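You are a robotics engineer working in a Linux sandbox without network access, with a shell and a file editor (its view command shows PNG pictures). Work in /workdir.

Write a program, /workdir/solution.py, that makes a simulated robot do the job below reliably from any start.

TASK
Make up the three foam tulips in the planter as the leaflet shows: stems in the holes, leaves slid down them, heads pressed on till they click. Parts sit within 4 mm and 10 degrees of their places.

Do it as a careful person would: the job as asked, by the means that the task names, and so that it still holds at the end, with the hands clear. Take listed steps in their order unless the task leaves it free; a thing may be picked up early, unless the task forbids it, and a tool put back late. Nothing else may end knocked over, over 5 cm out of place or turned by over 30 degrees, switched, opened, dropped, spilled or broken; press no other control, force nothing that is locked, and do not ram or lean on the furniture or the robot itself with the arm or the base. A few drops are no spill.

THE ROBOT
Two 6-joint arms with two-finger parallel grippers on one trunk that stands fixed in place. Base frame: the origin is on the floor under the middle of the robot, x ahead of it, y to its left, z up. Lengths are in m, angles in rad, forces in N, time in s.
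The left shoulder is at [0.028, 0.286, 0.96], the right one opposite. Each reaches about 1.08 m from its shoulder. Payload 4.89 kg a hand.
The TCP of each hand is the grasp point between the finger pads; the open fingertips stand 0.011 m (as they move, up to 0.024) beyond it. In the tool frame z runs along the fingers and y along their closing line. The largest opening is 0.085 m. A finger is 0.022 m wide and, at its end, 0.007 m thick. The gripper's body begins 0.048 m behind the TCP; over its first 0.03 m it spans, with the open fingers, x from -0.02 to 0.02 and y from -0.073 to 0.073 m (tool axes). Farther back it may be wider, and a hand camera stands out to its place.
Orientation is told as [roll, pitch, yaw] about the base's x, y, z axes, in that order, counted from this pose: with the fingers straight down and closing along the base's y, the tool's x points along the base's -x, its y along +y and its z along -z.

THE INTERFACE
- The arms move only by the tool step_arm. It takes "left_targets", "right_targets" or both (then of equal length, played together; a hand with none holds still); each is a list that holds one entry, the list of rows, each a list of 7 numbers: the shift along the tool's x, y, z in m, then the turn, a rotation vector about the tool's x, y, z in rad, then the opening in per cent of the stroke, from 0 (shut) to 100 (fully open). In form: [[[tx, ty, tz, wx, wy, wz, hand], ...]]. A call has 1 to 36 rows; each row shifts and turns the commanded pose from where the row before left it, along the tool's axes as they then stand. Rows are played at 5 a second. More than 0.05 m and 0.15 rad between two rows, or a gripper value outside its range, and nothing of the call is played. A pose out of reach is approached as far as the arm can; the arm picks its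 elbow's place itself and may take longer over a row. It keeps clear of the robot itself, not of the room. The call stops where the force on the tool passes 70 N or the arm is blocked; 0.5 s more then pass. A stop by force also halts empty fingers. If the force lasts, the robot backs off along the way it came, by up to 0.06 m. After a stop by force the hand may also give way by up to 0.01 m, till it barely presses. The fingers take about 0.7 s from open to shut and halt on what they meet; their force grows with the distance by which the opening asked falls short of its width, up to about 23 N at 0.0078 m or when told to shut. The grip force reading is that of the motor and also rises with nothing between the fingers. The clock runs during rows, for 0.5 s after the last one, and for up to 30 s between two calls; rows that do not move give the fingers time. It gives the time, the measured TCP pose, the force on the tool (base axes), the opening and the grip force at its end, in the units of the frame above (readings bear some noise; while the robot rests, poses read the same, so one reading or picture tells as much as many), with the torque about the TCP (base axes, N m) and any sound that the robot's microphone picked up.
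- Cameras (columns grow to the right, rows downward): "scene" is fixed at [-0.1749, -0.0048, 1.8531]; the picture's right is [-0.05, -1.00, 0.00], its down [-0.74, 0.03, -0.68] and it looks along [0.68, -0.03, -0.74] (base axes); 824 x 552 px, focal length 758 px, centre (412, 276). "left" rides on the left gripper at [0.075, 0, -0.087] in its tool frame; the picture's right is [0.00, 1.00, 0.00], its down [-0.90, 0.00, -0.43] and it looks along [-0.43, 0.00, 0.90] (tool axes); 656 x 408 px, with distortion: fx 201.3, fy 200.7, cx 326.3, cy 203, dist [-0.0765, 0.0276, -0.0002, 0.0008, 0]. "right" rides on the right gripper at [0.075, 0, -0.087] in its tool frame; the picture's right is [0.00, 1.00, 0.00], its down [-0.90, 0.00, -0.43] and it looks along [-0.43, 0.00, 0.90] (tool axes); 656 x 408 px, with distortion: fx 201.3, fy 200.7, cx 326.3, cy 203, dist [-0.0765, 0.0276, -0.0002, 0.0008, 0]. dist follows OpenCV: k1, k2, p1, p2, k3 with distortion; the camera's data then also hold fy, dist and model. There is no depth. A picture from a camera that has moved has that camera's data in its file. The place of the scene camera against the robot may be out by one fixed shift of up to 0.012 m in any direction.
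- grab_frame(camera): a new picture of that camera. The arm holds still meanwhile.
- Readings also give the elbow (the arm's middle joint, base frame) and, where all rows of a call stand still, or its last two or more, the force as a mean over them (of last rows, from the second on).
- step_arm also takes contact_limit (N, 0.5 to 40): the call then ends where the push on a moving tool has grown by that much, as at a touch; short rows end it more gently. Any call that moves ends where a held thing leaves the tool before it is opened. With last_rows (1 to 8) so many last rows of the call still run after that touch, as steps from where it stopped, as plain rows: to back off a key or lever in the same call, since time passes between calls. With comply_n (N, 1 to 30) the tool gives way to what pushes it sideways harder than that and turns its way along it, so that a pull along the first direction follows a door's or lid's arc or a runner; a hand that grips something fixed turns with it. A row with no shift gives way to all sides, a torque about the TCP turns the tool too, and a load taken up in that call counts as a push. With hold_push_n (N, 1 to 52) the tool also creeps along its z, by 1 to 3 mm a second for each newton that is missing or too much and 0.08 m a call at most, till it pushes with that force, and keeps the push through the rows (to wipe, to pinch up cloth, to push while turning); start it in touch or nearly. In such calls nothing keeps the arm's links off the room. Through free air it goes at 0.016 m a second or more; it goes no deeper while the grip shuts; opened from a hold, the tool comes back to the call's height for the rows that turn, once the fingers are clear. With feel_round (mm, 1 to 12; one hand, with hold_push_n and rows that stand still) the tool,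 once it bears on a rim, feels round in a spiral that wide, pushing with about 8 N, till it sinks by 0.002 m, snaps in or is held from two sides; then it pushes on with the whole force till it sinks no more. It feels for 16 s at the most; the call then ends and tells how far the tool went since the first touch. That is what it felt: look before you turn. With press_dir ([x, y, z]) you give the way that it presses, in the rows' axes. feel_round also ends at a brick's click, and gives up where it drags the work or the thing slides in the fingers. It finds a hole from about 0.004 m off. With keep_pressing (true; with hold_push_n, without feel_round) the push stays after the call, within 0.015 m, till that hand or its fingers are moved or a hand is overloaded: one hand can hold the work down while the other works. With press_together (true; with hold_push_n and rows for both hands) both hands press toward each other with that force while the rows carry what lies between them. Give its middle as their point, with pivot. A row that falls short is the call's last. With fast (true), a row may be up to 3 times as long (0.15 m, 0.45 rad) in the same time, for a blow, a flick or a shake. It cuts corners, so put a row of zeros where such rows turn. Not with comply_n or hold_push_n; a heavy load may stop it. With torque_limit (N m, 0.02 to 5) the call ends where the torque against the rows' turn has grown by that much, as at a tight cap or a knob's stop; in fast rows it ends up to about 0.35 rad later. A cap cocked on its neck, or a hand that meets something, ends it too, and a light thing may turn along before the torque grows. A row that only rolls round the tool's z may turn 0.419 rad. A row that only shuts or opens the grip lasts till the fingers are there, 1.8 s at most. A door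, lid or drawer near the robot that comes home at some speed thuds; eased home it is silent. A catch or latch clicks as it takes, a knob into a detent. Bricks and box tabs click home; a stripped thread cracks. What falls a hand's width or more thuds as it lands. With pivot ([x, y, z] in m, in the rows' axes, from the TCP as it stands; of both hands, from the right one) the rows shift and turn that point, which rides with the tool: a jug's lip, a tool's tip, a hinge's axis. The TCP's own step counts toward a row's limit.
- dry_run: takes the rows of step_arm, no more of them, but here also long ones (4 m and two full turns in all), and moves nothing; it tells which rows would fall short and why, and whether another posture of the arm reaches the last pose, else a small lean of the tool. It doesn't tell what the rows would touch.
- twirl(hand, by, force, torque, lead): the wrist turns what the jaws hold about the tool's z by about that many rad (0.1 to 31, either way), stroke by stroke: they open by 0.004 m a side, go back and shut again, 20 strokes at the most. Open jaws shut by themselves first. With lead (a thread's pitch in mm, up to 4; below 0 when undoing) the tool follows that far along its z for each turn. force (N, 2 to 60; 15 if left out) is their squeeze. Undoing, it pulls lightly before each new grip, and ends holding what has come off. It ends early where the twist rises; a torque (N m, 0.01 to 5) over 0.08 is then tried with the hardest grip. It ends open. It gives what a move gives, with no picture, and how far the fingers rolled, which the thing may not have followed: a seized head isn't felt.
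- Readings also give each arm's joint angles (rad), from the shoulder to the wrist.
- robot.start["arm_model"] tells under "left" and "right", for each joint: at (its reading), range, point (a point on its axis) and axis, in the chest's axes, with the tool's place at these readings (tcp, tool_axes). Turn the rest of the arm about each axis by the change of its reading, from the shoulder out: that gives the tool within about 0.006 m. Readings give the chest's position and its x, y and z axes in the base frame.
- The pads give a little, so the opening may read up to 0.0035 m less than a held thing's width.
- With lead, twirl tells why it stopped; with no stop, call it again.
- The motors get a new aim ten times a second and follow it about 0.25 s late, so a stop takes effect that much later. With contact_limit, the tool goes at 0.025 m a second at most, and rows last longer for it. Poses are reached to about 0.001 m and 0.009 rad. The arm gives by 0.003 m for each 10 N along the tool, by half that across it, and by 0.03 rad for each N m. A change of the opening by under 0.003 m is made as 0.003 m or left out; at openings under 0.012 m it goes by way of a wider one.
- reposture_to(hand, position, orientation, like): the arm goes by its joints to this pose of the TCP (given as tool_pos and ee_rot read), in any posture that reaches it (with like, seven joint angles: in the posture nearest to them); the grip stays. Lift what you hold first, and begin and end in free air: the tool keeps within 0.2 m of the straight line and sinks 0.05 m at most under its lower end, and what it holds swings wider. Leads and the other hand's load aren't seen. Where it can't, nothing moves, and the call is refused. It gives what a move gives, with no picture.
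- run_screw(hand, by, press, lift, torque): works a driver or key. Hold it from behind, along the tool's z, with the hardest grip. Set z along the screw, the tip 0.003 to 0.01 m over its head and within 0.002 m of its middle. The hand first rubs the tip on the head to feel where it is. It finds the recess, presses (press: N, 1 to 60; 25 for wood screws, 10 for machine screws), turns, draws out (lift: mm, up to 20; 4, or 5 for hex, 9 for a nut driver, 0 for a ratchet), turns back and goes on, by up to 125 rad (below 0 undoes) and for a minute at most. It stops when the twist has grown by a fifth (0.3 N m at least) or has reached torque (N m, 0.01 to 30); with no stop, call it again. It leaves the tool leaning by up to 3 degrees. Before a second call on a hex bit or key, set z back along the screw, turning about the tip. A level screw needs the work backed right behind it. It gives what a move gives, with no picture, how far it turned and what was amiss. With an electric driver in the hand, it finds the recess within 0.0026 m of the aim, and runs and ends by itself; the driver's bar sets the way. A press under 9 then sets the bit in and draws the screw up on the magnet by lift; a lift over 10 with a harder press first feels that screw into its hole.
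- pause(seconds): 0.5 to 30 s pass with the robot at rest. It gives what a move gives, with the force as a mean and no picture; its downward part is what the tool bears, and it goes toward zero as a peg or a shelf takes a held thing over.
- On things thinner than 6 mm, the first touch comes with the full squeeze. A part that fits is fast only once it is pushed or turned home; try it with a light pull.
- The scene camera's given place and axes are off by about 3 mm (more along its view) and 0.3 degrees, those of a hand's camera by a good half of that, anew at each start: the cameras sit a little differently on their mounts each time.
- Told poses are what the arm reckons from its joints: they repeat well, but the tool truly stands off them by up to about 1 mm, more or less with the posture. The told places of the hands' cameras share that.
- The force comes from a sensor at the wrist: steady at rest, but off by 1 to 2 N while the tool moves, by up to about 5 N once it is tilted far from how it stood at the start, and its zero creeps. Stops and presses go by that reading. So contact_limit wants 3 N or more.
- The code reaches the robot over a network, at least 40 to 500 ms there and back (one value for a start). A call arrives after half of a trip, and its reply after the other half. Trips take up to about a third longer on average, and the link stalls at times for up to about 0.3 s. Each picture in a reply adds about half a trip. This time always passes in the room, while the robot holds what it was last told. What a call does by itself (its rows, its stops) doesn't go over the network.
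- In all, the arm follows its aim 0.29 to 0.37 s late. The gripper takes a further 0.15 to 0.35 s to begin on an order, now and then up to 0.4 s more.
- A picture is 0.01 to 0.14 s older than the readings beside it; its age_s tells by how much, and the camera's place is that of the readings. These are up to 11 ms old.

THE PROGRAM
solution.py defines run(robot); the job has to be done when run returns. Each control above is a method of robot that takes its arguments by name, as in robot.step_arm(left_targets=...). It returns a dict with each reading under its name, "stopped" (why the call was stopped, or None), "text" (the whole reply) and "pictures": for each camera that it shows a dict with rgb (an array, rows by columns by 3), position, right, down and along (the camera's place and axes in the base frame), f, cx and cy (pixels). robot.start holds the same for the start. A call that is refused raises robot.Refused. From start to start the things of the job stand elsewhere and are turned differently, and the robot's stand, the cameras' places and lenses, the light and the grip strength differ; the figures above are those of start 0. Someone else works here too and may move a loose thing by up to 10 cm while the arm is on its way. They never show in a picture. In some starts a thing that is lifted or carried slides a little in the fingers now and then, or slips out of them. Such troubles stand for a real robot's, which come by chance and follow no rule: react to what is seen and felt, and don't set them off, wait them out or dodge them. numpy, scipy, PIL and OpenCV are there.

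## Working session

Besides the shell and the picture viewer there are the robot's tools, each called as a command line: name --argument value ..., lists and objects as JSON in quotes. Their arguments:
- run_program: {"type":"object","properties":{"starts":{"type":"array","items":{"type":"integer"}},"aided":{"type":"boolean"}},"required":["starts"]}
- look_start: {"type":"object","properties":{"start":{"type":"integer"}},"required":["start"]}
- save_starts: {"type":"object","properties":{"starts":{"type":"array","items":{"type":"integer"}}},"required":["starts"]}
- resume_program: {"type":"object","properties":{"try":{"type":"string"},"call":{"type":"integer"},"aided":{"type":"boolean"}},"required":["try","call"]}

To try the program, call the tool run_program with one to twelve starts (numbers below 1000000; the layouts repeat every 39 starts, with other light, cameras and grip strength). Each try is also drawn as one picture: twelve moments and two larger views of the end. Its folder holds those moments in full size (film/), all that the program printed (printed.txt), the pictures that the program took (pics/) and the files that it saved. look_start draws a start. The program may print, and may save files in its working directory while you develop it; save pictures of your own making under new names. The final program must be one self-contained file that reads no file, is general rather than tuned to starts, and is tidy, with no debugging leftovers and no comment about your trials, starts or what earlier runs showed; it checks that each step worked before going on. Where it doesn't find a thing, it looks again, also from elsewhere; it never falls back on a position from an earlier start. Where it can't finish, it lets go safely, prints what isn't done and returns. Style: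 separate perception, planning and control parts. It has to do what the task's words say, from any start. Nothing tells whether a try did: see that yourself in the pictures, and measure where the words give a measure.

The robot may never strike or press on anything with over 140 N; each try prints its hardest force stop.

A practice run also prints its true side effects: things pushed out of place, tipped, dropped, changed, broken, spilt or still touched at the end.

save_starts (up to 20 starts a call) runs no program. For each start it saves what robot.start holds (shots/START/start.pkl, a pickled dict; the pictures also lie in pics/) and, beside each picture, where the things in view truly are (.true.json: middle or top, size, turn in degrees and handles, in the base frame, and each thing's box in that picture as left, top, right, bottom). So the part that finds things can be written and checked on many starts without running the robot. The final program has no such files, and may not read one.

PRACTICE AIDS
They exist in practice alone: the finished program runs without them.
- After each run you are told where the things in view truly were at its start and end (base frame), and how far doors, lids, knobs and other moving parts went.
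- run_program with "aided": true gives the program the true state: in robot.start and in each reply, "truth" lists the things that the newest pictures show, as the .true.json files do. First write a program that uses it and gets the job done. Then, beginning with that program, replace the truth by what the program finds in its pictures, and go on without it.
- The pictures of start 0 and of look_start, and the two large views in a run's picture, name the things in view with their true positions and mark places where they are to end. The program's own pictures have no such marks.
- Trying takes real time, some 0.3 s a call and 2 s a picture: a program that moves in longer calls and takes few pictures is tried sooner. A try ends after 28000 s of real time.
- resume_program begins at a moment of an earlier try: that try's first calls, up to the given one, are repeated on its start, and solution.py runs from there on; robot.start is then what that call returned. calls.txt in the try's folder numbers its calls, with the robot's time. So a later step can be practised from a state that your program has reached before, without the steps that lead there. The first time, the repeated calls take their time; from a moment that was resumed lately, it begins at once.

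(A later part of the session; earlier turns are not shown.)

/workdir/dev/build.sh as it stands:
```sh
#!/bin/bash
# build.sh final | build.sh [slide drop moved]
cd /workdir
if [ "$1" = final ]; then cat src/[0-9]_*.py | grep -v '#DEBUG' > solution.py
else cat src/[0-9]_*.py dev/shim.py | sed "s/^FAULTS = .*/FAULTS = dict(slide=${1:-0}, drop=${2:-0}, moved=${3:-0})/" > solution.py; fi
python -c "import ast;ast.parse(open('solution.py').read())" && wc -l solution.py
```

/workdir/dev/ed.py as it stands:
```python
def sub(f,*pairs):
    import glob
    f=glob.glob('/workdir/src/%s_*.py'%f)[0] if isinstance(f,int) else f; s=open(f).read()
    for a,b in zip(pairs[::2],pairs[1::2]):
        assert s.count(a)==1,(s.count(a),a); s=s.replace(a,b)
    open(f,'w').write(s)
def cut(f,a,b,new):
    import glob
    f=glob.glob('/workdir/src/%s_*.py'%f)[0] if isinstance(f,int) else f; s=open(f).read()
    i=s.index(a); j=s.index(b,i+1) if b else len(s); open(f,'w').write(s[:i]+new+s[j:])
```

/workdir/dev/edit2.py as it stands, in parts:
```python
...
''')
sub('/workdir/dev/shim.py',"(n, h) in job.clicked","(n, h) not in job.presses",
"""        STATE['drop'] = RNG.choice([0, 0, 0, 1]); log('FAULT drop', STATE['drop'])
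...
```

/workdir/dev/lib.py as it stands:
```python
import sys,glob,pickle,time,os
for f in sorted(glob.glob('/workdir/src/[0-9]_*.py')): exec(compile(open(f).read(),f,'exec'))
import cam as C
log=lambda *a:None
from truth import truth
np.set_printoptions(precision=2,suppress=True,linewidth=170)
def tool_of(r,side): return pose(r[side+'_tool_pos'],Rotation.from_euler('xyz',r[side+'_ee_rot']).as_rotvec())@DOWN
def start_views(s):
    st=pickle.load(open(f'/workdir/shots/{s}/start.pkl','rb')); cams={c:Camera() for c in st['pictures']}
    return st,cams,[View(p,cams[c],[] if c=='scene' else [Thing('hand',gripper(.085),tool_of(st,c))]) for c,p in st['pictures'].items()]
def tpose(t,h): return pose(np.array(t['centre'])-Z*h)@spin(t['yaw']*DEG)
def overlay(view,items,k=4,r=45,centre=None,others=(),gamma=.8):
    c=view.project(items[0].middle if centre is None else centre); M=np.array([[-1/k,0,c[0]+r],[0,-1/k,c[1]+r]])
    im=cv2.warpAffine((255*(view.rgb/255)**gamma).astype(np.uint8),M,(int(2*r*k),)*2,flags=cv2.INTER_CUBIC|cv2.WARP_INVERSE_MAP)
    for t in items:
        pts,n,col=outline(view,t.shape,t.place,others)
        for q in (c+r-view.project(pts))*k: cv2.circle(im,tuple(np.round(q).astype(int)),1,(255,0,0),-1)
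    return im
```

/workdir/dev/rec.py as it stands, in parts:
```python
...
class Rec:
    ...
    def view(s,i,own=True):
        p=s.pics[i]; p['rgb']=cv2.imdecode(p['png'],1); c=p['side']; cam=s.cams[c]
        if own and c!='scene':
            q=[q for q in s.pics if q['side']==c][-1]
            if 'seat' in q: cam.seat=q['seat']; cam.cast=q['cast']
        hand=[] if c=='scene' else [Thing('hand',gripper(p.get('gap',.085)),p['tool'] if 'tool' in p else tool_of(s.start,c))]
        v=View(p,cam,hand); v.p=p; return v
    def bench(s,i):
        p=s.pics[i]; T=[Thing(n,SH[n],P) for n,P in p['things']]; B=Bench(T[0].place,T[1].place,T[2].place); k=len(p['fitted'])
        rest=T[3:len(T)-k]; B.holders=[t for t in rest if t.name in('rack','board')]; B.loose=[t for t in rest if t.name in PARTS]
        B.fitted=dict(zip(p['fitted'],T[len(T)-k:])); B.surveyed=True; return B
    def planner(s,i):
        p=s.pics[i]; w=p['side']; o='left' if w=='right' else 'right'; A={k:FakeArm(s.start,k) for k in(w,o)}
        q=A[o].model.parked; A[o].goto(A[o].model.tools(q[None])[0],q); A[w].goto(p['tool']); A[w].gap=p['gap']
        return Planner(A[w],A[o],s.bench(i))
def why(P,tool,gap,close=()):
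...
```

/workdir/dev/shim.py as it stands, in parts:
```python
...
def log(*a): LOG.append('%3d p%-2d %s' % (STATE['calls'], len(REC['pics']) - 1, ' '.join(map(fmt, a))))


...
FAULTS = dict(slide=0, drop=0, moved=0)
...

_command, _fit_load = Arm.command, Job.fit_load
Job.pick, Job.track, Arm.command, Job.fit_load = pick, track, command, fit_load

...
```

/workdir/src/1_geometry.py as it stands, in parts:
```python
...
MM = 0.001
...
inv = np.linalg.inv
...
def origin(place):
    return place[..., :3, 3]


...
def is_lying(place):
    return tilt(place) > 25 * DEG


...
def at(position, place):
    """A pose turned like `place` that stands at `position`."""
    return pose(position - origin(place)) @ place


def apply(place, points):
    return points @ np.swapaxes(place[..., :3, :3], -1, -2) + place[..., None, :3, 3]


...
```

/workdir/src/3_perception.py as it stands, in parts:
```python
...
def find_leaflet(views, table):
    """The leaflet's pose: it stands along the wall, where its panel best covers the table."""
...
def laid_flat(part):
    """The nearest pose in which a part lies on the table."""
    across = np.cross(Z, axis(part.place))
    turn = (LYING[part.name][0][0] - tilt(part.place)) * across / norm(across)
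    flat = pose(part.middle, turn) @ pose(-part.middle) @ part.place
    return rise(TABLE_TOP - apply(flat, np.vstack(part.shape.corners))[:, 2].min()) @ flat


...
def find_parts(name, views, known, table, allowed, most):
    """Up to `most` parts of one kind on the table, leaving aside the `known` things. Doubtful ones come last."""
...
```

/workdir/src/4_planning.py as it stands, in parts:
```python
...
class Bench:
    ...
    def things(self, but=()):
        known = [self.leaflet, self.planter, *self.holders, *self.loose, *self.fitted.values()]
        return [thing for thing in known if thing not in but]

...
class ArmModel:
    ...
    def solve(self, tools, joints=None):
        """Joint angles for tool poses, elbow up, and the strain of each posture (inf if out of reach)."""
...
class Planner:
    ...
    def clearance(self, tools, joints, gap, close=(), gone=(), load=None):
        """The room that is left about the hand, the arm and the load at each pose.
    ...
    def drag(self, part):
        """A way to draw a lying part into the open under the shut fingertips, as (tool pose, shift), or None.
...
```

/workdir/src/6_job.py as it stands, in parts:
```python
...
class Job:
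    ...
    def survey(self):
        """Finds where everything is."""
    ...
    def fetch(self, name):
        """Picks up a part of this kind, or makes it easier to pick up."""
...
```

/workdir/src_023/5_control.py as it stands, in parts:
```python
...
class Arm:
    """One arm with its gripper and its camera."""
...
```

```bash
cd /workdir/dev; cat > t67.py <<'E'
from rec import *
R=Rec('023_start128'); P=R.planner(42); B=P.bench; name='stem'
V=[R.view(k) for k in range(34,43)]; B.leaflet.place=find_leaflet(V,B.table.place); B.loose=[t for t in B.loose if t.name!=name]
B.loose+=find_parts(name,V,B.things(),B.table,B.on_table,1); part=laid=B.loose[-1]; part.place=laid_flat(part)
part.place=at(origin(part.place)+np.array([.837,-.224,.723])-part.middle,part.place)
print(apply(inv(B.leaflet.place)@part.place,np.outer([0,.14],Z))*1e3, apply(inv(B.planter.place)@part.place,np.outer([0,.14],Z))*1e3)
old=P.rate; seen=[]
def rate(tools,stages,**k): seen.append((tools,stages)); return old(tools,stages,**k)
P.rate=rate; print(P.drag(part), len(seen), [s[1][-2][0]*1e3 for s in seen])
if seen:
    tools=seen[0][0]; q,st=P.model.solve(tools); c=P.clearance(tools,q,0,gone=[part]); c[~np.isfinite(st)]=-1
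    B.loose.remove(part)
    for i in np.argsort(-c)[:6]: print(c[i]*1e3,why(P,tools[i],0))
E
python t67.py
```

```text
[[219.89 -13.08   3.  ]
 [ 80.2   -3.83   3.  ]] [[-133.33  -91.26    2.95]
 [   5.68  -74.58    2.95]]
None 2 [array([-36.6 ,  16.14,   0.  ]), array([  5.58, -19.21,   0.  ])]
-4.343367556730081 {'strain': 1.7, 'all': -4.3, 'floor': 2.2, 'leaflet@': (np.float64(1.7), [-11.0, 4.0, 26.0]), 'leaflet_arm': 20, 'planter@': (np.float64(-3.5), [10.0, -30.0, -33.0]), 'stem@': (np.float64(-2.2), [65.0, 13.0, -108.0]), 'trunk': 178}
-4.4418812219309425 {'strain': 3.5, 'all': -4.4, 'floor': 2.1, 'leaflet@': (np.float64(1.6), [-11.0, 5.0, 26.0]), 'leaflet_arm': 20, 'planter@': (np.float64(-1.8), [8.0, -37.0, -32.0]), 'stem@': (np.float64(8.3), [68.0, 23.0, -126.0]), 'trunk': 161}
-5.735201677393851 {'strain': 1.0, 'all': -5.7, 'floor': 2.2, 'leaflet@': (np.float64(1.7), [-11.0, 2.0, 26.0]), 'leaflet_arm': 19, 'planter@': (np.float64(-3.9), [10.0, -28.0, -33.0]), 'stem@': (np.float64(-5.7), [51.0, 2.0, -119.0]), 'trunk': 204}
-6.175678168305852 {'strain': 4.7, 'all': -6.2, 'floor': 4.5, 'leaflet@': (np.float64(-0.2), [-7.0, 7.0, 22.0]), 'leaflet_arm': 18, 'planter@': (np.float64(1.3), [15.0, -37.0, -32.0]), 'stem@': (np.float64(8.3), [75.0, 23.0, -126.0]), 'trunk': 164}
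-7.337702360927732 {'strain': 1.5, 'all': -7.3, 'floor': -0.2, 'leaflet@': (np.float64(5.4), [-4.0, 9.0, 29.0]), 'leaflet_arm': 22, 'planter@': (np.float64(-7.3), [3.0, -30.0, -33.0]), 'stem@': (np.float64(-2.2), [66.0, 13.0, -85.0]), 'trunk': 187}
-7.5630621903081625 {'strain': 2.0, 'all': -7.6, 'floor': 4.6, 'leaflet@': (np.float64(-1.6), [-7.0, 6.0, 22.0]), 'leaflet_arm': 18, 'planter@': (np.float64(0.3), [14.0, -35.0, -32.0]), 'stem@': (np.float64(-2.2), [69.0, 13.0, -115.0]), 'trunk': 169}
```

```bash
cd /workdir/dev; cat > e5.py <<'E'
from ed import *
sub('/workdir/dev/shim.py','''_command, _fit_load = Arm.command, Job.fit_load
''','''def fetch(job, name):
    lying = [p for p in job.bench.loose if p.name == name and is_lying(p.place)]
    if FAULTS['drop'] and lying and name not in STATE.setdefault('dragged', []):
        STATE['dragged'].append(name); log('FAULT drag', lying[0].middle / MM)
        if job.drag(lying[0]):
            job.survey(); log('DRAGGED', *[p.middle / MM for p in job.bench.loose if p.name == name and is_lying(p.place)]); return
    _fetch(job, name)


_fetch, Job.fetch = Job.fetch, fetch
_command, _fit_load = Arm.command, Job.fit_load
''')
E
python e5.py; cd ..; dev/build.sh 0.0 0.12 0.0
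```

```text
2284 solution.py
```

run_program --starts '[150,151,152,153,154,155,157,158,159,160]' --aided true

```text
start 150: the program ran to its end; ended at 1048 s after 413 calls; force stops 0; side effects: none; picture: runs/024_start150/film.png
truly, at the start (base frame, m): tulip planter middle [0.717, -0.133, 0.749], turned -45.0 degrees; tulip stem middle [0.847, -0.406, 0.796], turned -42.0 degrees; tulip stem middle [0.889, -0.36, 0.796], turned -42.0 degrees; tulip stem middle [0.93, -0.314, 0.796], turned -42.0 degrees; tulip leaf sleeve middle [0.634, -0.208, 0.757], turned -114.0 degrees; tulip leaf sleeve middle [0.515, 0.168, 0.757], turned 78.0 degrees; tulip leaf sleeve middle [0.618, 0.17, 0.757], turned 9.0 degrees; tulip head middle [0.368, 0.076, 0.75], turned 122.0 degrees; tulip head middle [0.82, -0.298, 0.75], turned 36.0 degrees; tulip head middle [0.748, -0.272, 0.75], turned 146.0 degrees; leaflet middle [0.849, -0.019, 0.853], turned -46.0 degrees; leaf board middle [0.506, 0.026, 0.733], turned -45.0 degrees; flower board middle [0.581, -0.049, 0.73], turned -45.0 degrees; stem rack middle [0.887, -0.36, 0.736], turned -42.0 degrees
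truly, at the end (base frame, m): tulip planter middle [0.717, -0.133, 0.749], turned -45.0 degrees; tulip stem middle [0.682, -0.097, 0.798], turned -17.0 degrees; tulip stem middle [0.751, -0.169, 0.798], turned -22.0 degrees; tulip stem middle [0.716, -0.133, 0.818], turned -136.0 degrees; tulip leaf sleeve middle [0.752, -0.168, 0.813], turned -161.0 degrees; tulip leaf sleeve middle [0.716, -0.133, 0.813], turned 20.0 degrees; tulip leaf sleeve middle [0.681, -0.097, 0.813], turned 17.0 degrees; tulip head middle [0.682, -0.097, 0.884], turned 99.0 degrees; tulip head middle [0.715, -0.134, 0.904], turned 105.0 degrees; tulip head middle [0.751, -0.169, 0.884], turned 150.0 degrees
Setback: the stem part is not in the hand
Setback: the yellow part is no longer where it was
The three tulips are made up.

start 151: the program ran to its end; ended at 551 s after 245 calls; force stops 0; side effects: none; picture: runs/024_start151/film.png
truly, at the start (base frame, m): tulip planter middle [0.709, -0.183, 0.749], turned 135.0 degrees; tulip stem middle [0.785, -0.401, 0.796], turned -15.0 degrees; tulip stem middle [0.801, -0.341, 0.796], turned -15.0 degrees; tulip stem middle [0.816, -0.281, 0.796], turned -15.0 degrees; tulip leaf sleeve middle [0.407, 0.068, 0.757], turned 58.0 degrees; tulip leaf sleeve middle [0.517, 0.129, 0.757], turned 20.0 degrees; tulip leaf sleeve middle [0.474, -0.035, 0.767], turned -115.0 degrees; tulip head middle [0.649, -0.25, 0.75], turned 27.0 degrees; tulip head middle [0.615, -0.067, 0.76], turned -141.0 degrees; tulip head middle [0.583, -0.208, 0.75], turned -102.0 degrees; stem rack middle [0.799, -0.342, 0.736], turned -15.0 degrees; leaf board middle [0.471, -0.01, 0.733], turned -45.0 degrees; flower board middle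 [0.55, -0.077, 0.73], turned -51.0 degrees
truly, at the end (base frame, m): tulip planter middle [0.709, -0.183, 0.749], turned 135.0 degrees; tulip stem middle [0.709, -0.183, 0.818], turned -5.0 degrees; tulip stem middle [0.674, -0.147, 0.798], turned -4.0 degrees; tulip stem middle [0.744, -0.218, 0.798], turned -13.0 degrees; tulip leaf sleeve middle [0.745, -0.218, 0.813], turned 17.0 degrees; tulip leaf sleeve middle [0.709, -0.183, 0.813], turned 16.0 degrees; tulip leaf sleeve middle [0.674, -0.148, 0.813], turned -160.0 degrees; tulip head middle [0.743, -0.219, 0.884], turned 28.0 degrees; tulip head middle [0.707, -0.184, 0.904], turned -154.0 degrees; tulip head middle [0.672, -0.147, 0.884], turned -104.0 degrees
The three tulips are made up.

start 152: the program ran to its end; ended at 895 s after 388 calls; force stops 0; side effects: none; picture: runs/024_start152/film.png
truly, at the start (base frame, m): tulip planter middle [0.755, -0.093, 0.749], turned -53.0 degrees; tulip stem middle [0.896, -0.35, 0.796], turned -25.0 degrees; tulip stem middle [0.922, -0.294, 0.796], turned -25.0 degrees; tulip stem middle [0.948, -0.237, 0.796], turned -25.0 degrees; tulip leaf sleeve middle [0.468, 0.103, 0.757], turned 29.0 degrees; tulip leaf sleeve middle [0.608, 0.089, 0.767], turned 84.0 degrees; tulip leaf sleeve middle [0.558, 0.21, 0.757], turned -8.0 degrees; tulip head middle [0.726, -0.251, 0.75], turned 126.0 degrees; tulip head middle [0.656, -0.132, 0.75], turned -2.0 degrees; tulip head middle [0.579, -0.041, 0.76], turned 72.0 degrees; leaf board middle [0.555, 0.067, 0.733], turned -43.0 degrees; flower board middle [0.609, -0.032, 0.73], turned -50.0 degrees; leaflet middle [0.873, 0.037, 0.853], turned -45.0 degrees
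truly, at the end (base frame, m): tulip planter middle [0.755, -0.093, 0.749], turned -53.0 degrees; tulip stem middle [0.725, -0.053, 0.798], turned -7.0 degrees; tulip stem middle [0.785, -0.133, 0.798], turned -19.0 degrees; tulip stem middle [0.755, -0.093, 0.818], turned -12.0 degrees; tulip leaf sleeve middle [0.784, -0.133, 0.813], turned -166.0 degrees; tulip leaf sleeve middle [0.724, -0.053, 0.813], turned -165.0 degrees; tulip leaf sleeve middle [0.755, -0.093, 0.813], turned 13.0 degrees; tulip head middle [0.726, -0.053, 0.884], turned 143.0 degrees; tulip head middle [0.757, -0.093, 0.904], turned 22.0 degrees; tulip head middle [0.785, -0.133, 0.884], turned 54.0 degrees
Setback: the leaf part is not in the hand
Setback: the yellow part is not in the hand
The three tulips are made up.

start 153: the program ran to its end; ended at 1188 s after 428 calls; force stops 0; side effects: none; picture: runs/024_start153/film.png
truly, at the start (base frame, m): tulip planter middle [0.71, -0.143, 0.749], turned 133.0 degrees; tulip stem middle [0.817, -0.374, 0.796], turned -70.0 degrees; tulip stem middle [0.875, -0.353, 0.796], turned -70.0 degrees; tulip stem middle [0.934, -0.331, 0.796], turned -70.0 degrees; tulip leaf sleeve middle [0.612, 0.176, 0.757], turned -138.0 degrees; tulip leaf sleeve middle [0.444, 0.102, 0.757], turned -138.0 degrees; tulip leaf sleeve middle [0.515, 0.161, 0.757], turned 157.0 degrees; tulip head middle [0.579, -0.164, 0.75], turned -143.0 degrees; tulip head middle [0.769, -0.274, 0.75], turned 152.0 degrees; tulip head middle [0.649, -0.222, 0.75], turned -159.0 degrees; leaf board middle [0.506, 0.025, 0.733], turned -45.0 degrees; flower board middle [0.581, -0.049, 0.73], turned -45.0 degrees; leaflet middle [0.841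, -0.008, 0.853], turned -45.0 degrees
truly, at the end (base frame, m): tulip planter middle [0.71, -0.143, 0.749], turned 133.0 degrees; tulip stem middle [0.677, -0.106, 0.798], turned -49.0 degrees; tulip stem middle [0.744, -0.18, 0.798], turned -52.0 degrees; tulip stem middle [0.71, -0.143, 0.818], turned -62.0 degrees; tulip leaf sleeve middle [0.677, -0.106, 0.813], turned -158.0 degrees; tulip leaf sleeve middle [0.099, 0.166, 0.055], turned -70.0 degrees; tulip leaf sleeve middle [0.71, -0.143, 0.813], turned 18.0 degrees; tulip head middle [0.579, -0.164, 0.75], turned -143.0 degrees; tulip head middle [0.769, -0.274, 0.75], turned 152.0 degrees; tulip head middle [0.649, -0.222, 0.75], turned -159.0 degrees
Setback: the leaf part is not in the hand
Setback: no leaf part is to be seen
Setback: no leaf part is to be seen
Setback: no leaf part is to be seen
Setback: no leaf part is to be seen
Setback: no leaf part is to be seen
Setback: no leaf part is to be seen
Setback: no leaf part is to be seen
Setback: no leaf part is to be seen
Setback: no leaf part is to be seen
Setback: no leaf part is to be seen
Setback: no leaf part is to be seen
Setback: no leaf part is to be seen
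Setback: no leaf part is to be seen
Setback: no leaf part is to be seen
Stopping: no more progress is being made
Not done: the leaf of tulip 1 is not fitted; the pink head of tulip 1 is not fitted; the white head of tulip 3 is not fitted; the yellow head of tulip 2 is not fitted.

start 154: the program ran to its end; ended at 749 s after 304 calls; force stops 0; side effects: none; picture: runs/024_start154/film.png
truly, at the start (base frame, m): tulip planter middle [0.833, -0.223, 0.749], turned -142.0 degrees; tulip stem middle [0.877, -0.351, 0.796], turned -41.0 degrees; tulip stem middle [0.917, -0.304, 0.796], turned -41.0 degrees; tulip stem middle [0.957, -0.257, 0.796], turned -41.0 degrees; tulip leaf sleeve middle [0.731, -0.172, 0.757], turned -174.0 degrees; tulip leaf sleeve middle [0.699, 0.209, 0.757], turned 130.0 degrees; tulip leaf sleeve middle [0.657, 0.142, 0.757], turned -64.0 degrees; tulip head middle [0.76, -0.092, 0.75], turned -108.0 degrees; tulip head middle [0.647, -0.033, 0.76], turned -82.0 degrees; tulip head middle [0.464, 0.104, 0.75], turned -39.0 degrees; leaf board middle [0.577, 0.026, 0.733], turned -45.0 degrees; flower board middle [0.651, -0.054, 0.73], turned -38.0 degrees
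truly, at the end (base frame, m): tulip planter middle [0.833, -0.223, 0.749], turned -142.0 degrees; tulip stem middle [0.871, -0.192, 0.798], turned -23.0 degrees; tulip stem middle [0.793, -0.254, 0.798], turned -34.0 degrees; tulip stem middle [0.832, -0.223, 0.818], turned -40.0 degrees; tulip leaf sleeve middle [0.833, -0.222, 0.813], turned 104.0 degrees; tulip leaf sleeve middle [0.793, -0.253, 0.813], turned -76.0 degrees; tulip leaf sleeve middle [0.872, -0.192, 0.813], turned -79.0 degrees; tulip head middle [0.87, -0.192, 0.884], turned -132.0 degrees; tulip head middle [0.831, -0.223, 0.904], turned -96.0 degrees; tulip head middle [0.792, -0.254, 0.884], turned -75.0 degrees
The three tulips are made up.

start 155: the program ran to its end; ended at 834 s after 339 calls; force stops 0; side effects: none; picture: runs/024_start155/film.png
truly, at the start (base frame, m): tulip planter middle [0.75, -0.251, 0.749], turned 94.0 degrees; tulip stem middle [0.818, -0.397, 0.796], turned -58.0 degrees; tulip stem middle [0.87, -0.364, 0.796], turned -58.0 degrees; tulip stem middle [0.923, -0.331, 0.796], turned -58.0 degrees; tulip leaf sleeve middle [0.418, 0.002, 0.757], turned -78.0 degrees; tulip leaf sleeve middle [0.429, 0.101, 0.757], turned -72.0 degrees; tulip leaf sleeve middle [0.538, 0.087, 0.767], turned -146.0 degrees; tulip head middle [0.5, 0.153, 0.75], turned -26.0 degrees; tulip head middle [0.554, -0.091, 0.76], turned 22.0 degrees; tulip head middle [0.625, -0.186, 0.75], turned 120.0 degrees; leaflet middle [0.825, -0.002, 0.853], turned -47.0 degrees; leaf board middle [0.506, 0.026, 0.733], turned -45.0 degrees; flower board middle [0.587, -0.07, 0.73], turned -57.0 degrees
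truly, at the end (base frame, m): tulip planter middle [0.75, -0.251, 0.749], turned 94.0 degrees; tulip stem middle [0.746, -0.201, 0.798], turned -32.0 degrees; tulip stem middle [0.753, -0.3, 0.798], turned -57.0 degrees; tulip stem middle [0.749, -0.251, 0.818], turned -46.0 degrees; tulip leaf sleeve middle [0.747, -0.201, 0.813], turned -18.0 degrees; tulip leaf sleeve middle [0.75, -0.251, 0.813], turned -18.0 degrees; tulip leaf sleeve middle [0.754, -0.301, 0.813], turned -19.0 degrees; tulip head middle [0.753, -0.299, 0.884], turned -67.0 degrees; tulip head middle [0.748, -0.252, 0.904], turned 21.0 degrees; tulip head middle [0.745, -0.201, 0.884], turned 113.0 degrees
Setback: the stem part is not in the hand
The three tulips are made up.

start 157: the program ran to its end; ended at 610 s after 278 calls; force stops 0; side effects: none; picture: runs/024_start157/film.png
truly, at the start (base frame, m): tulip planter middle [0.688, -0.157, 0.749], turned -143.0 degrees; tulip stem middle [0.844, -0.397, 0.796], turned -58.0 degrees; tulip stem middle [0.897, -0.364, 0.796], turned -58.0 degrees; tulip stem middle [0.949, -0.33, 0.796], turned -58.0 degrees; tulip leaf sleeve middle [0.643, 0.126, 0.757], turned -9.0 degrees; tulip leaf sleeve middle [0.448, 0.016, 0.757], turned -148.0 degrees; tulip leaf sleeve middle [0.546, 0.158, 0.757], turned -11.0 degrees; tulip head middle [0.544, -0.111, 0.76], turned 111.0 degrees; tulip head middle [0.763, -0.282, 0.75], turned 9.0 degrees; tulip head middle [0.754, -0.379, 0.75], turned -91.0 degrees; stem rack middle [0.895, -0.363, 0.736], turned -58.0 degrees; flower board middle [0.616, -0.084, 0.73], turned -45.0 degrees; leaf board middle [0.542, -0.01, 0.733], turned -45.0 degrees; leaflet middle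 [0.89, -0.059, 0.853], turned -46.0 degrees
truly, at the end (base frame, m): tulip planter middle [0.688, -0.157, 0.749], turned -143.0 degrees; tulip stem middle [0.647, -0.188, 0.798], turned -43.0 degrees; tulip stem middle [0.728, -0.128, 0.798], turned -36.0 degrees; tulip stem middle [0.689, -0.157, 0.818], turned -43.0 degrees; tulip leaf sleeve middle [0.688, -0.157, 0.813], turned -78.0 degrees; tulip leaf sleeve middle [0.648, -0.187, 0.813], turned 99.0 degrees; tulip leaf sleeve middle [0.728, -0.127, 0.813], turned -79.0 degrees; tulip head middle [0.727, -0.129, 0.884], turned 106.0 degrees; tulip head middle [0.689, -0.158, 0.904], turned 51.0 degrees; tulip head middle [0.646, -0.188, 0.884], turned -80.0 degrees
The three tulips are made up.

start 158: the program ran to its end; ended at 979 s after 373 calls; force stops 0; side effects: stem on the floor; picture: runs/024_start158/film.png
truly, at the start (base frame, m): tulip planter middle [0.705, -0.179, 0.749], turned -167.0 degrees; tulip stem middle [0.813, -0.386, 0.796], turned -54.0 degrees; tulip stem middle [0.864, -0.35, 0.796], turned -54.0 degrees; tulip stem middle [0.914, -0.314, 0.796], turned -54.0 degrees; tulip leaf sleeve middle [0.64, 0.151, 0.767], turned -17.0 degrees; tulip leaf sleeve middle [0.597, 0.084, 0.767], turned 96.0 degrees; tulip leaf sleeve middle [0.427, 0.018, 0.757], turned -167.0 degrees; tulip head middle [0.632, -0.087, 0.75], turned 156.0 degrees; tulip head middle [0.471, 0.169, 0.75], turned -1.0 degrees; tulip head middle [0.794, -0.277, 0.75], turned 54.0 degrees; leaf board middle [0.595, 0.117, 0.733], turned -44.0 degrees; stem rack middle [0.862, -0.349, 0.736], turned -54.0 degrees; flower board middle [0.581, -0.049, 0.73], turned -45.0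 degrees; leaflet middle [0.865, -0.036, 0.853], turned -46.0 degrees
truly, at the end (base frame, m): tulip planter middle [0.705, -0.179, 0.749], turned -167.0 degrees; tulip stem middle [0.434, -0.46, 0.003], turned 100.0 degrees; tulip stem middle [0.754, -0.167, 0.798], turned -32.0 degrees; tulip stem middle [0.656, -0.19, 0.798], turned -47.0 degrees; tulip leaf sleeve middle [0.64, 0.151, 0.767], turned -17.0 degrees; tulip leaf sleeve middle [0.597, 0.084, 0.767], turned 96.0 degrees; tulip leaf sleeve middle [0.427, 0.018, 0.757], turned -167.0 degrees; tulip head middle [0.632, -0.087, 0.75], turned 156.0 degrees; tulip head middle [0.471, 0.169, 0.75], turned -1.0 degrees; tulip head middle [0.794, -0.277, 0.75], turned 54.0 degrees
Setback: the stem part is not in the hand
Setback: no stem part is to be seen
Setback: no stem part is to be seen
Setback: no stem part is to be seen
Setback: no stem part is to be seen
Setback: no stem part is to be seen
Setback: no stem part is to be seen
Setback: no stem part is to be seen
Setback: no stem part is to be seen
Setback: no stem part is to be seen
Setback: no stem part is to be seen
Setback: no stem part is to be seen
Setback: no stem part is to be seen
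Setback: no stem part is to be seen
Setback: no stem part is to be seen
Stopping: no more progress is being made
Not done: the stem of tulip 2 is not fitted; the leaf of tulip 1 is not fitted; the leaf of tulip 3 is not fitted; the leaf of tulip 2 is not fitted; the pink head of tulip 1 is not fitted; the white head of tulip 3 is not fitted; the yellow head of tulip 2 is not fitted.

start 159: the program ran to its end; ended at 1961 s after 711 calls; force stops 0; side effects: head pink on the floor; picture: runs/024_start159/film.png
truly, at the start (base frame, m): tulip planter middle [0.75, -0.096, 0.749], turned -44.0 degrees; tulip stem middle [0.802, -0.266, 0.796], turned -54.0 degrees; tulip stem middle [0.852, -0.229, 0.796], turned -54.0 degrees; tulip stem middle [0.902, -0.193, 0.796], turned -54.0 degrees; tulip leaf sleeve middle [0.681, -0.191, 0.757], turned -23.0 degrees; tulip leaf sleeve middle [0.456, 0.064, 0.767], turned 91.0 degrees; tulip leaf sleeve middle [0.422, 0.12, 0.757], turned 35.0 degrees; tulip head middle [0.633, -0.043, 0.737], turned -145.0 degrees; tulip head middle [0.746, -0.221, 0.75], turned -138.0 degrees; tulip head middle [0.621, -0.11, 0.75], turned -164.0 degrees; leaf board middle [0.535, 0.102, 0.733], turned -45.0 degrees; flower board middle [0.594, 0.018, 0.73], turned -38.0 degrees; stem rack middle [0.85, -0.229, 0.736], turned -54.0 degrees; leaflet middle [0.863, 0.047, 0.853], turned -44.0 degrees
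truly, at the end (base frame, m): tulip planter middle [0.75, -0.096, 0.749], turned -44.0 degrees; tulip stem middle [0.714, -0.061, 0.798], turned -20.0 degrees; tulip stem middle [0.786, -0.129, 0.798], turned -41.0 degrees; tulip stem middle [0.75, -0.095, 0.818], turned 91.0 degrees; tulip leaf sleeve middle [0.751, -0.095, 0.813], turned 23.0 degrees; tulip leaf sleeve middle [0.714, -0.061, 0.813], turned 19.0 degrees; tulip leaf sleeve middle [0.786, -0.129, 0.813], turned 19.0 degrees; tulip head middle [0.864, -0.585, 0.017], turned 19.0 degrees; tulip head middle [0.746, -0.221, 0.75], turned -138.0 degrees; tulip head middle [0.621, -0.11, 0.75], turned -164.0 degrees
Setback: the stem part is not in the hand
Setback: the stem part is not in the hand
Setback: a move was stopped in row 9 (right hand): the held thing left the tool
Setback: the leaf part is not in the hand
Setback: a move was stopped in row 6 (right hand): the held thing left the tool
Setback: the leaf part is not in the hand
Setback: no pink part is to be seen
Setback: no pink part is to be seen
Setback: no pink part is to be seen
Setback: no pink part is to be seen
Setback: no pink part is to be seen
Setback: no pink part is to be seen
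Setback: no pink part is to be seen
Setback: no pink part is to be seen
Setback: no pink part is to be seen
Setback: no pink part is to be seen
Setback: no pink part is to be seen
Setback: no pink part is to be seen
Stopping: no more progress is being made
Not done: the pink head of tulip 1 is not fitted; the white head of tulip 3 is not fitted; the yellow head of tulip 2 is not fitted.

start 160: the program ran to its end; ended at 710 s after 323 calls; force stops 0; side effects: none; picture: runs/024_start160/film.png
truly, at the start (base frame, m): tulip planter middle [0.817, -0.151, 0.749], turned -47.0 degrees; tulip stem middle [0.878, -0.345, 0.796], turned -47.0 degrees; tulip stem middle [0.924, -0.303, 0.796], turned -47.0 degrees; tulip stem middle [0.969, -0.261, 0.796], turned -47.0 degrees; tulip leaf sleeve middle [0.782, -0.247, 0.757], turned -178.0 degrees; tulip leaf sleeve middle [0.478, 0.053, 0.757], turned -113.0 degrees; tulip leaf sleeve middle [0.519, 0.141, 0.757], turned -141.0 degrees; tulip head middle [0.651, -0.16, 0.75], turned -88.0 degrees; tulip head middle [0.702, -0.201, 0.75], turned 97.0 degrees; tulip head middle [0.707, 0.098, 0.75], turned 14.0 degrees; leaf board middle [0.577, 0.026, 0.733], turned -45.0 degrees; flower board middle [0.651, -0.049, 0.73], turned -45.0 degrees
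truly, at the end (base frame, m): tulip planter middle [0.817, -0.151, 0.749], turned -47.0 degrees; tulip stem middle [0.783, -0.114, 0.798], turned -22.0 degrees; tulip stem middle [0.85, -0.187, 0.798], turned -36.0 degrees; tulip stem middle [0.817, -0.151, 0.818], turned -38.0 degrees; tulip leaf sleeve middle [0.783, -0.114, 0.813], turned -161.0 degrees; tulip leaf sleeve middle [0.817, -0.151, 0.813], turned -166.0 degrees; tulip leaf sleeve middle [0.851, -0.187, 0.813], turned -161.0 degrees; tulip head middle [0.784, -0.114, 0.884], turned -86.0 degrees; tulip head middle [0.816, -0.152, 0.904], turned 98.0 degrees; tulip head middle [0.849, -0.186, 0.884], turned -5.0 degrees
The three tulips are made up.
```

```bash
cd /workdir; for s in 150 152 153 155 158 159; do echo "=== $s"; grep -v '    mv' runs/024_start$s/log.txt | grep -E 'FAULT|SETBACK|STOP|SET DOWN|DRAG|EXC' | grep -v 'is to be seen' | cut -c1-160 | head -30; done; grep -v '    mv' runs/024_start159/log.txt | grep -B12 -m1 'no pink' | cut -c1-220
```

```text
=== 150
 62 p21 FAULT drop 1
 73 p23 FAULT dropping 3 18
 75 p24 SETBACK the stem part is not in the hand
 99 p35 FAULT drag [890.5 -256.4 723.0]
 99 p35 DRAG <stem e[19.5 -23.4 -0.0] t90.0/90.0> [-44.8 22.3 0.0] 0.00
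105 p36   DRAG touch [0.4 -0.4 0.8]
130 p47 DRAGGED [859.7 -224.9 723.0]
279 p83 SETBACK the yellow part is no longer where it was
303 p94 FAULT drag [896.4 -262.5 737.9]
303 p94 DRAG <yellow e[1.1 -0.2 -0.2] t97.0/98.0> [-70.0 0.3 0.0] 0.00
309 p95   DRAG touch [0.3 -0.2 -1.0]
334 p106 DRAGGED [890.7 -261.1 736.8]
334 p106 FAULT drop 1
344 p108 FAULT dropping 4 36
348 p108 SET DOWN <yellow e[-132.2 295.7 -151.0] t81.9/0.0> -0.00
=== 152
 81 p26 FAULT drop 0
 95 p29 SETBACK the leaf part is not in the hand
119 p40 FAULT drag [462.5 67.3 729.6]
119 p40 DRAG <leaf e[0.4 0.2 0.6] t87.0/87.0> [15.7 119.0 0.0] 0.00
125 p41   DRAG touch [0.2 0.1 -0.1]
150 p52 DRAGGED [462.7 67.3 729.8]
269 p82 FAULT drop 0
285 p85 SETBACK the yellow part is not in the hand
=== 153
112 p31 FAULT drop 1
120 p33 FAULT dropping 3 20
123 p34 SETBACK the leaf part is not in the hand
426 p165 STOP no more progress is being made
=== 155
 65 p21 FAULT drop 1
 76 p23 FAULT dropping 1 10
 78 p24 SETBACK the stem part is not in the hand
171 p50 SET DOWN <leaf e[-142.6 13.4 -85.2] t0.3/1.0 y47.1> 0.00
=== 158
 63 p19 FAULT drop 1
 71 p21 FAULT dropping 6 12
 73 p22 SETBACK the stem part is not in the hand
371 p153 STOP no more progress is being made
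=== 159
 66 p23 FAULT drop 1
 74 p25 FAULT dropping 4 15
 76 p26 SETBACK the stem part is not in the hand
104 p39 FAULT drag [822.0 -172.9 773.4]
104 p39 DRAG <stem e[1.0 1.1 0.4] t73.2/73.0> [86.5 -83.2 0.0] 0.00
110 p40   DRAG touch [0.7 0.3 2.5]
139 p53 DRAGGED [821.7 -172.9 773.5]
152 p55 SET DOWN <stem e[-218.0 290.0 -37.5] t55.2/1.0> -0.00
181 p68 FAULT drop 1
192 p70 FAULT dropping 0 36
195 p71 SETBACK the stem part is not in the hand
300 p101 SETBACK a move was stopped in row 9 (right hand): the held thing left the tool
303 p102 SETBACK the leaf part is not in the hand
331 p115 FAULT drag [412.8 90.0 729.6]
331 p115 DRAG <leaf e[0.9 1.1 0.6] t87.0/87.0> [7.4 59.5 0.0] 0.00
337 p116   DRAG touch [0.3 0.3 0.5]
366 p129 DRAGGED [434.3 113.8 729.4]
378 p131 SETBACK a move was stopped in row 6 (right hand): the held thing left the tool
381 p132 SETBACK the leaf part is not in the hand
465 p160 FAULT drag [633.9 -42.1 737.9]
465 p160 FAULT drop 1
476 p162 FAULT dropping 11 31
479 p162 SET DOWN <pink e[162.1 -120.5 -17.7] t96.6/0.0> -0.01
709 p270 STOP no more progress is being made
476 p162   held 0.35 None 24.00 <pink e[-0.7 1.1 -1.1] t96.9/97.0> d [1.3 -0.7 -1.6]
476 p162 FAULT dropping 11 31
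479 p162 SET DOWN <pink e[162.1 -120.5 -17.7] t96.6/0.0> -0.01
492 p167 planter q 0.89
500 p171   planter 0.83 [0.2 0.3 0.0] -0.00
500 p171 planter <planter e[0.3 1.3 0.4] t0.0/0.0 y0.4>
500 p171   measure ('leaf', 0) 0.87 [1.0 1.0 1.0 1.0] <leaf e[1.3 0.7 0.5] t0.2/0.0 y0.6> off 1.27 -0.77
500 p171   measure ('leaf', 1) 0.84 [1.0 1.0 1.0 1.0] <leaf e[0.6 1.1 0.6] t0.2/0.0 y0.2> off 1.53 2.86
500 p171   measure ('leaf', 2) 0.81 [1.0 1.0 1.0 1.0] <leaf e[0.3 0.9 0.7] t0.5/0.0 y0.4> off 1.13 -0.92
500 p171   cand yellow 0.60 0.75 <yellow e[1.0 1.3 -0.8] t1.0/0.0>
500 p171   cand white 0.60 0.73 <white e[0.9 0.9 -0.5] t1.2/0.0>
500 p171 stock <rack e[0.8 1.4 0.0] t0.0/0.0> <board e[1.4 -2.8 3.0] t0.0/0.0> <board e[1.4 -4.4 0.0] t0.0/0.0> <yellow e[1.0 1.3 -0.8] t1.0/0.0> <white e[0.9 0.9 -0.5] t1.2/0.0>
500 p171 SETBACK no pink part is to be seen
```

```bash
cd /workdir; for s in 150 152 159; do grep -B2 -A3 'DRAG touch' runs/024_start$s/log.txt | cut -c1-170; echo; done; for s in 153 158 159; do grep -B3 -A3 'FAULT dropping' runs/024_start$s/log.txt | cut -c1-170 | tail -8; echo; done
```

```text
104 p36     mv 12 3.50 e [0.3 -0.5 0.1] 0.21 F [0.6 -0.4 0.8] gap 0.00 34.30 t 272.10  
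105 p36     mv 16 3.50 e [0.4 -0.4 5.8] 0.21 F [-0.6 -0.5 2.3] gap 0.00 31.70 t 275.90 stopped in row 15 (right hand): the force on the tool changed by as much as 
105 p36   DRAG touch [0.4 -0.4 0.8]
106 p36     mv 13 10 e [-0.4 0.6 -0.2] 0.00 F [0.0 -0.2 0.1] gap 0.00 33.60 t 279.50  
107 p36     mv 5  e [0.1 -0.3 -0.4] 0.00 F [-0.2 0.0 0.0] gap 0.00 34.00 t 281.40  
108 p36     mv 2  e [0.0 -0.4 -0.2] 0.29 F [-0.7 0.4 -0.4] gap 85.10 0.10 t 283.70  
--
308 p95     mv 13 3.50 e [-0.8 0.8 0.9] 0.17 F [-0.2 -0.5 0.1] gap 0.00 34.10 t 754.80  
309 p95     mv 16 3.50 e [0.3 -0.2 4.0] 0.26 F [-0.6 -0.7 0.9] gap 0.00 33.40 t 758.70 stopped in row 15 (right hand): the force on the tool changed by as much as 
309 p95   DRAG touch [0.3 -0.2 -1.0]
310 p95     mv 18 10 e [-0.8 -0.1 -0.7] 0.00 F [0.7 -0.3 0.0] gap 0.00 33.80 t 763.20  
311 p95     mv 5  e [-0.1 0.3 -0.3] 0.00 F [0.1 -1.1 0.1] gap 0.00 34.00 t 765.20  
312 p95     mv 2  e [0.0 0.0 -0.1] 0.00 F [0.1 -0.9 0.5] gap 85.10 0.10 t 767.70  

124 p41     mv 12 3.50 e [-0.2 -0.2 -0.3] 0.31 F [-0.9 0.2 0.6] gap 0.00 24.40 t 286.80  
125 p41     mv 15 3.50 e [0.2 0.1 4.9] 0.46 F [-0.4 0.3 1.2] gap 0.00 24.20 t 290.00 stopped in row 13 (right hand): the force on the tool changed by as much as 
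125 p41   DRAG touch [0.2 0.1 -0.1]
126 p41     mv 31 10 e [-1.8 0.9 0.5] 0.00 F [-0.5 -0.3 0.1] gap 0.00 23.70 t 297.00  
127 p41     mv 5  e [-0.1 -0.1 0.0] 0.00 F [-1.0 0.0 0.1] gap 0.00 23.90 t 298.70  
128 p41     mv 2  e [0.0 0.0 -0.1] 0.29 F [-0.5 -0.2 -0.3] gap 85.20 0.20 t 300.90  

109 p40     mv 13 3.50 e [1.0 -0.9 0.1] 0.00 F [0.4 0.8 0.4] gap 0.00 29.00 t 281.70  
110 p40     mv 16 3.50 e [0.7 0.3 7.5] 0.00 F [0.0 0.4 0.7] gap 0.00 28.70 t 285.10 stopped in row 13 (right hand): the force on the tool changed by as much as 
110 p40   DRAG touch [0.7 0.3 2.5]
111 p40     mv 31 10 e [1.1 -0.0 0.9] 0.00 F [-0.3 0.7 0.0] gap 0.00 29.20 t 292.20  
112 p40     mv 5  e [-0.2 -0.1 0.4] 0.00 F [-0.1 0.8 -0.6] gap 0.00 28.90 t 294.10  
113 p40     mv 2  e [0.0 0.1 0.1] 0.00 F [-0.2 0.9 -0.7] gap 85.20 0.10 t 296.40  
--
336 p116     mv 12 3.50 e [-0.1 0.0 -0.1] 0.34 F [0.3 0.2 1.0] gap 0.00 25.70 t 895.40  
337 p116     mv 15 3.50 e [0.3 0.3 5.5] 0.22 F [0.5 0.7 1.8] gap 0.00 25.80 t 898.70 stopped in row 13 (right hand): the force on the tool changed by as much as 
337 p116   DRAG touch [0.3 0.3 0.5]
338 p116     mv 16 10 e [-1.3 -1.2 -0.9] 0.00 F [0.6 -0.2 0.4] gap 0.00 26.40 t 902.80  
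339 p116     mv 5  e [0.2 0.6 -0.1] 0.00 F [-0.2 0.1 0.2] gap 0.00 25.90 t 904.70  
340 p116     mv 2  e [0.1 0.0 0.0] 0.00 F [0.0 0.2 0.2] gap 84.90 0.10 t 907.00  

118 p32     mv 11 8 e [-0.6 -0.5 0.5] 0.26 F [-0.4 0.2 -0.3] gap 18.50 28.90 t 264.70  
119 p32     mv 4  e [0.3 -0.6 0.2] 0.21 F [-0.2 0.3 -0.3] gap 18.50 28.50 t 266.30  
120 p33   held 0.87 None 18.50 <leaf e[0.4 0.4 -1.0] t0.2/0.0 y0.9> d [-0.4 0.4 -0.0]
120 p33 FAULT dropping 3 20
121 p33     mv 20  e [0.6 0.3 -0.6] 0.16 F [-0.4 0.3 -0.2] gap 12.30 0.00 t 272.40  thud, thud
122 p34   held 0.07 None 12.30 <leaf e[35.3 -34.4 151.8] t0.1/0.0 y-1.3> d [0.0 0.2 0.0]
123 p34     mv 2  e [-0.1 0.1 0.2] 0.00 F [-0.4 0.5 -0.1] gap 0.00 21.60 t 274.70  

 69 p20     mv 11 8 e [0.7 -0.7 -0.4] 0.16 F [-0.3 0.0 0.3] gap 6.10 35.70 t 146.90  
 70 p20     mv 4  e [0.4 0.5 0.0] 0.27 F [0.3 -0.6 0.6] gap 6.10 35.50 t 148.40  
 71 p21   held 0.42 None 6.10 <stem e[-0.3 -1.7 1.2] t1.4/1.0> d [-1.4 -1.4 0.0]
 71 p21 FAULT dropping 6 12
 72 p21     mv 12  e [-0.0 -0.1 -0.7] 0.43 F [0.1 -0.6 1.4] gap 0.00 29.70 t 152.10  thud, thud
 73 p22   held 0.01 None 0.00 <stem e[-97.2 -21.9 107.1] t0.7/0.0> d [1.1 1.6 0.0]
 73 p22 SETBACK the stem part is not in the hand

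--
474 p161     mv 10 8 e [-0.7 -0.7 -0.6] 0.28 F [0.4 0.5 0.0] gap 24.00 11.10 t 1279.40  
475 p161     mv 4  e [0.4 0.1 0.0] 0.19 F [0.4 0.5 0.3] gap 24.00 10.40 t 1281.10  
476 p162   held 0.35 None 24.00 <pink e[-0.7 1.1 -1.1] t96.9/97.0> d [1.3 -0.7 -1.6]
476 p162 FAULT dropping 11 31
477 p162     mv 31  e [-0.0 -0.3 -0.5] 0.30 F [0.2 0.3 1.1] gap 21.30 0.00 t 1291.30  thud, thud, thud
478 p162     mv 11 3.50 e [-0.1 -0.1 0.2] 0.49 F [0.3 0.5 0.6] gap 21.30 0.00 t 1294.40  
479 p162     mv 11 3.50 e [0.3 -0.1 2.3] 0.41 F [0.1 0.2 2.0] gap 21.30 0.40 t 1297.50 stopped in row 11 (right hand): the force on the tool changed by as much as 
```

```bash
cd /workdir; for d in runs/014_start100 runs/014_start78 runs/015_start25 runs/015_start36 runs/020_start26 runs/021_start107 runs/024_start159; do echo == $d; awk '/PICK/{buf=""} {buf=buf"\n"substr($0,1,150)} /SETBACK a move was stopped.*held th/{n=split(buf,L,"\n"); for(i=n-4;i<n;i++) print L[i]; print "--"}' $d/log.txt | sed 's/ e \[.*F / F /' | cut -c1-130; done
```

```text
== runs/014_start100
 68 p22     mv 11 8 F [0.5 0.0 0.6] gap 6.10 26.00 t 153.30  
 69 p22     mv 4  F [0.6 -0.2 0.8] gap 6.10 26.10 t 154.80  
 70 p23   held 0.72 None 6.10 <stem e[0.3 1.6 -1.3] t0.3/1.0> d [0.2 -0.2 0.0]
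 71 p23     mv 18  F [0.7 -0.5 1.6] gap 0.00 22.30 t 158.50 stopped in row 12 (right hand): the held thing left the tool; the
--
234 p78     mv 15 5 F [0.0 -0.3 1.2] gap 24.50 0.10 t 579.50  
235 p78     mv 2  F [0.2 1.0 1.2] gap 5.40 26.20 t 581.00  
236 p78     mv 11 8 F [1.0 0.6 0.3] gap 5.40 26.40 t 583.90  
237 p78     mv 4  F [0.1 0.7 -0.2] gap 0.00 19.90 t 585.50 stopped in row 4 (right hand): the held thing left the tool; the com
--
== runs/014_start78
303 p86     mv 9  F [0.3 -0.3 -0.2] gap 25.00 10.90 t 712.10  
304 p87   held 0.83 None 25.00 <yellow e[1.5 0.4 -3.0] t48.2/42.0> d [0.3 -0.2 0.0]
304 p87 planter q 0.90
305 p87     mv 23  F [0.0 -0.4 0.1] gap 21.80 0.20 t 715.70 stopped in row 8 (right hand): the held thing left the tool; t
--
== runs/015_start25
155 p45     mv 10 8 F [0.1 1.0 -0.6] gap 24.80 8.70 t 315.50  
156 p45     mv 4  F [0.9 0.8 -0.6] gap 24.80 8.30 t 317.00  
157 p46   held 0.45 None 24.80 <pink e[-0.0 0.9 -1.1] t1.5/1.0> d [-0.1 0.0 -0.0]
158 p46     mv 20  F [0.8 1.2 0.0] gap 21.60 0.10 t 321.10 stopped in row 15 (right hand): the held thing left the tool; the
--
== runs/015_start36
211 p66     mv 15 5 F [0.0 1.2 1.4] gap 46.40 0.10 t 474.30  
212 p66     mv 7  F [-0.2 0.9 3.9] gap 24.80 8.80 t 477.50  
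213 p66     mv 10 8 F [0.0 1.1 0.5] gap 24.80 9.10 t 480.20  
214 p66     mv 4  F [-0.1 1.1 0.5] gap 21.30 0.00 t 481.90 stopped in row 4 (right hand): the held thing left the tool; the com
--
== runs/020_start26
 49 p17     mv 11 8 F [0.0 0.6 -0.7] gap 6.00 33.10 t 131.40  
 50 p17     mv 4  F [0.2 -0.5 -0.8] gap 6.00 32.50 t 133.40  
 51 p18   held 0.46 None 6.00 <stem e[0.8 -1.6 -0.4] t0.4/2.0> d [0.8 -0.1 0.0]
 52 p18     mv 17  F [0.7 0.3 0.1] gap 0.00 28.30 t 137.90 stopped in row 10 (right hand): the held thing left the tool; the 
--
== runs/021_start107
112 p32     mv 4  F [-0.4 0.4 -0.1] gap 18.40 17.10 t 228.90  
113 p33   held 0.85 None 18.40 <leaf e[-0.3 0.5 -1.5] t2.9/4.0 y-0.8> d [0.6 3.0 0.1]
114 p33     mv 12  F [0.1 0.2 -0.2] gap 18.40 16.40 t 233.80  
115 p33     mv 11 3.50 F [-0.1 0.0 0.4] gap 13.60 0.00 t 235.00 stopped in row 4 (right hand): the held thing left the tool; th
--
== runs/024_start159
297 p100     mv 11 8 F [0.1 0.4 0.3] gap 18.30 22.10 t 784.00  
298 p100     mv 4  F [0.4 0.7 0.2] gap 18.30 21.70 t 785.70  
299 p101   held 0.86 None 18.30 <leaf e[0.1 1.2 -0.2] t1.6/1.0 y-0.3> d [-0.0 -0.5 -0.2]
300 p101     mv 21  F [-0.4 0.9 0.5] gap 12.90 0.00 t 789.30 stopped in row 9 (right hand): the held thing left the tool;
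--
375 p130     mv 10 8 F [2.1 2.3 0.7] gap 18.30 20.30 t 1011.90  
376 p130     mv 4  F [2.0 2.1 1.0] gap 18.30 20.20 t 1013.60  
377 p131   held 0.53 None 18.30 <leaf e[-2.4 0.7 -17.0] t88.1/82.0> d [1.1 1.3 -15.4]
378 p131     mv 32  F [2.0 2.4 0.6] gap 11.10 0.10 t 1016.60 stopped in row 6 (right hand): the held thing left the tool;
--
```

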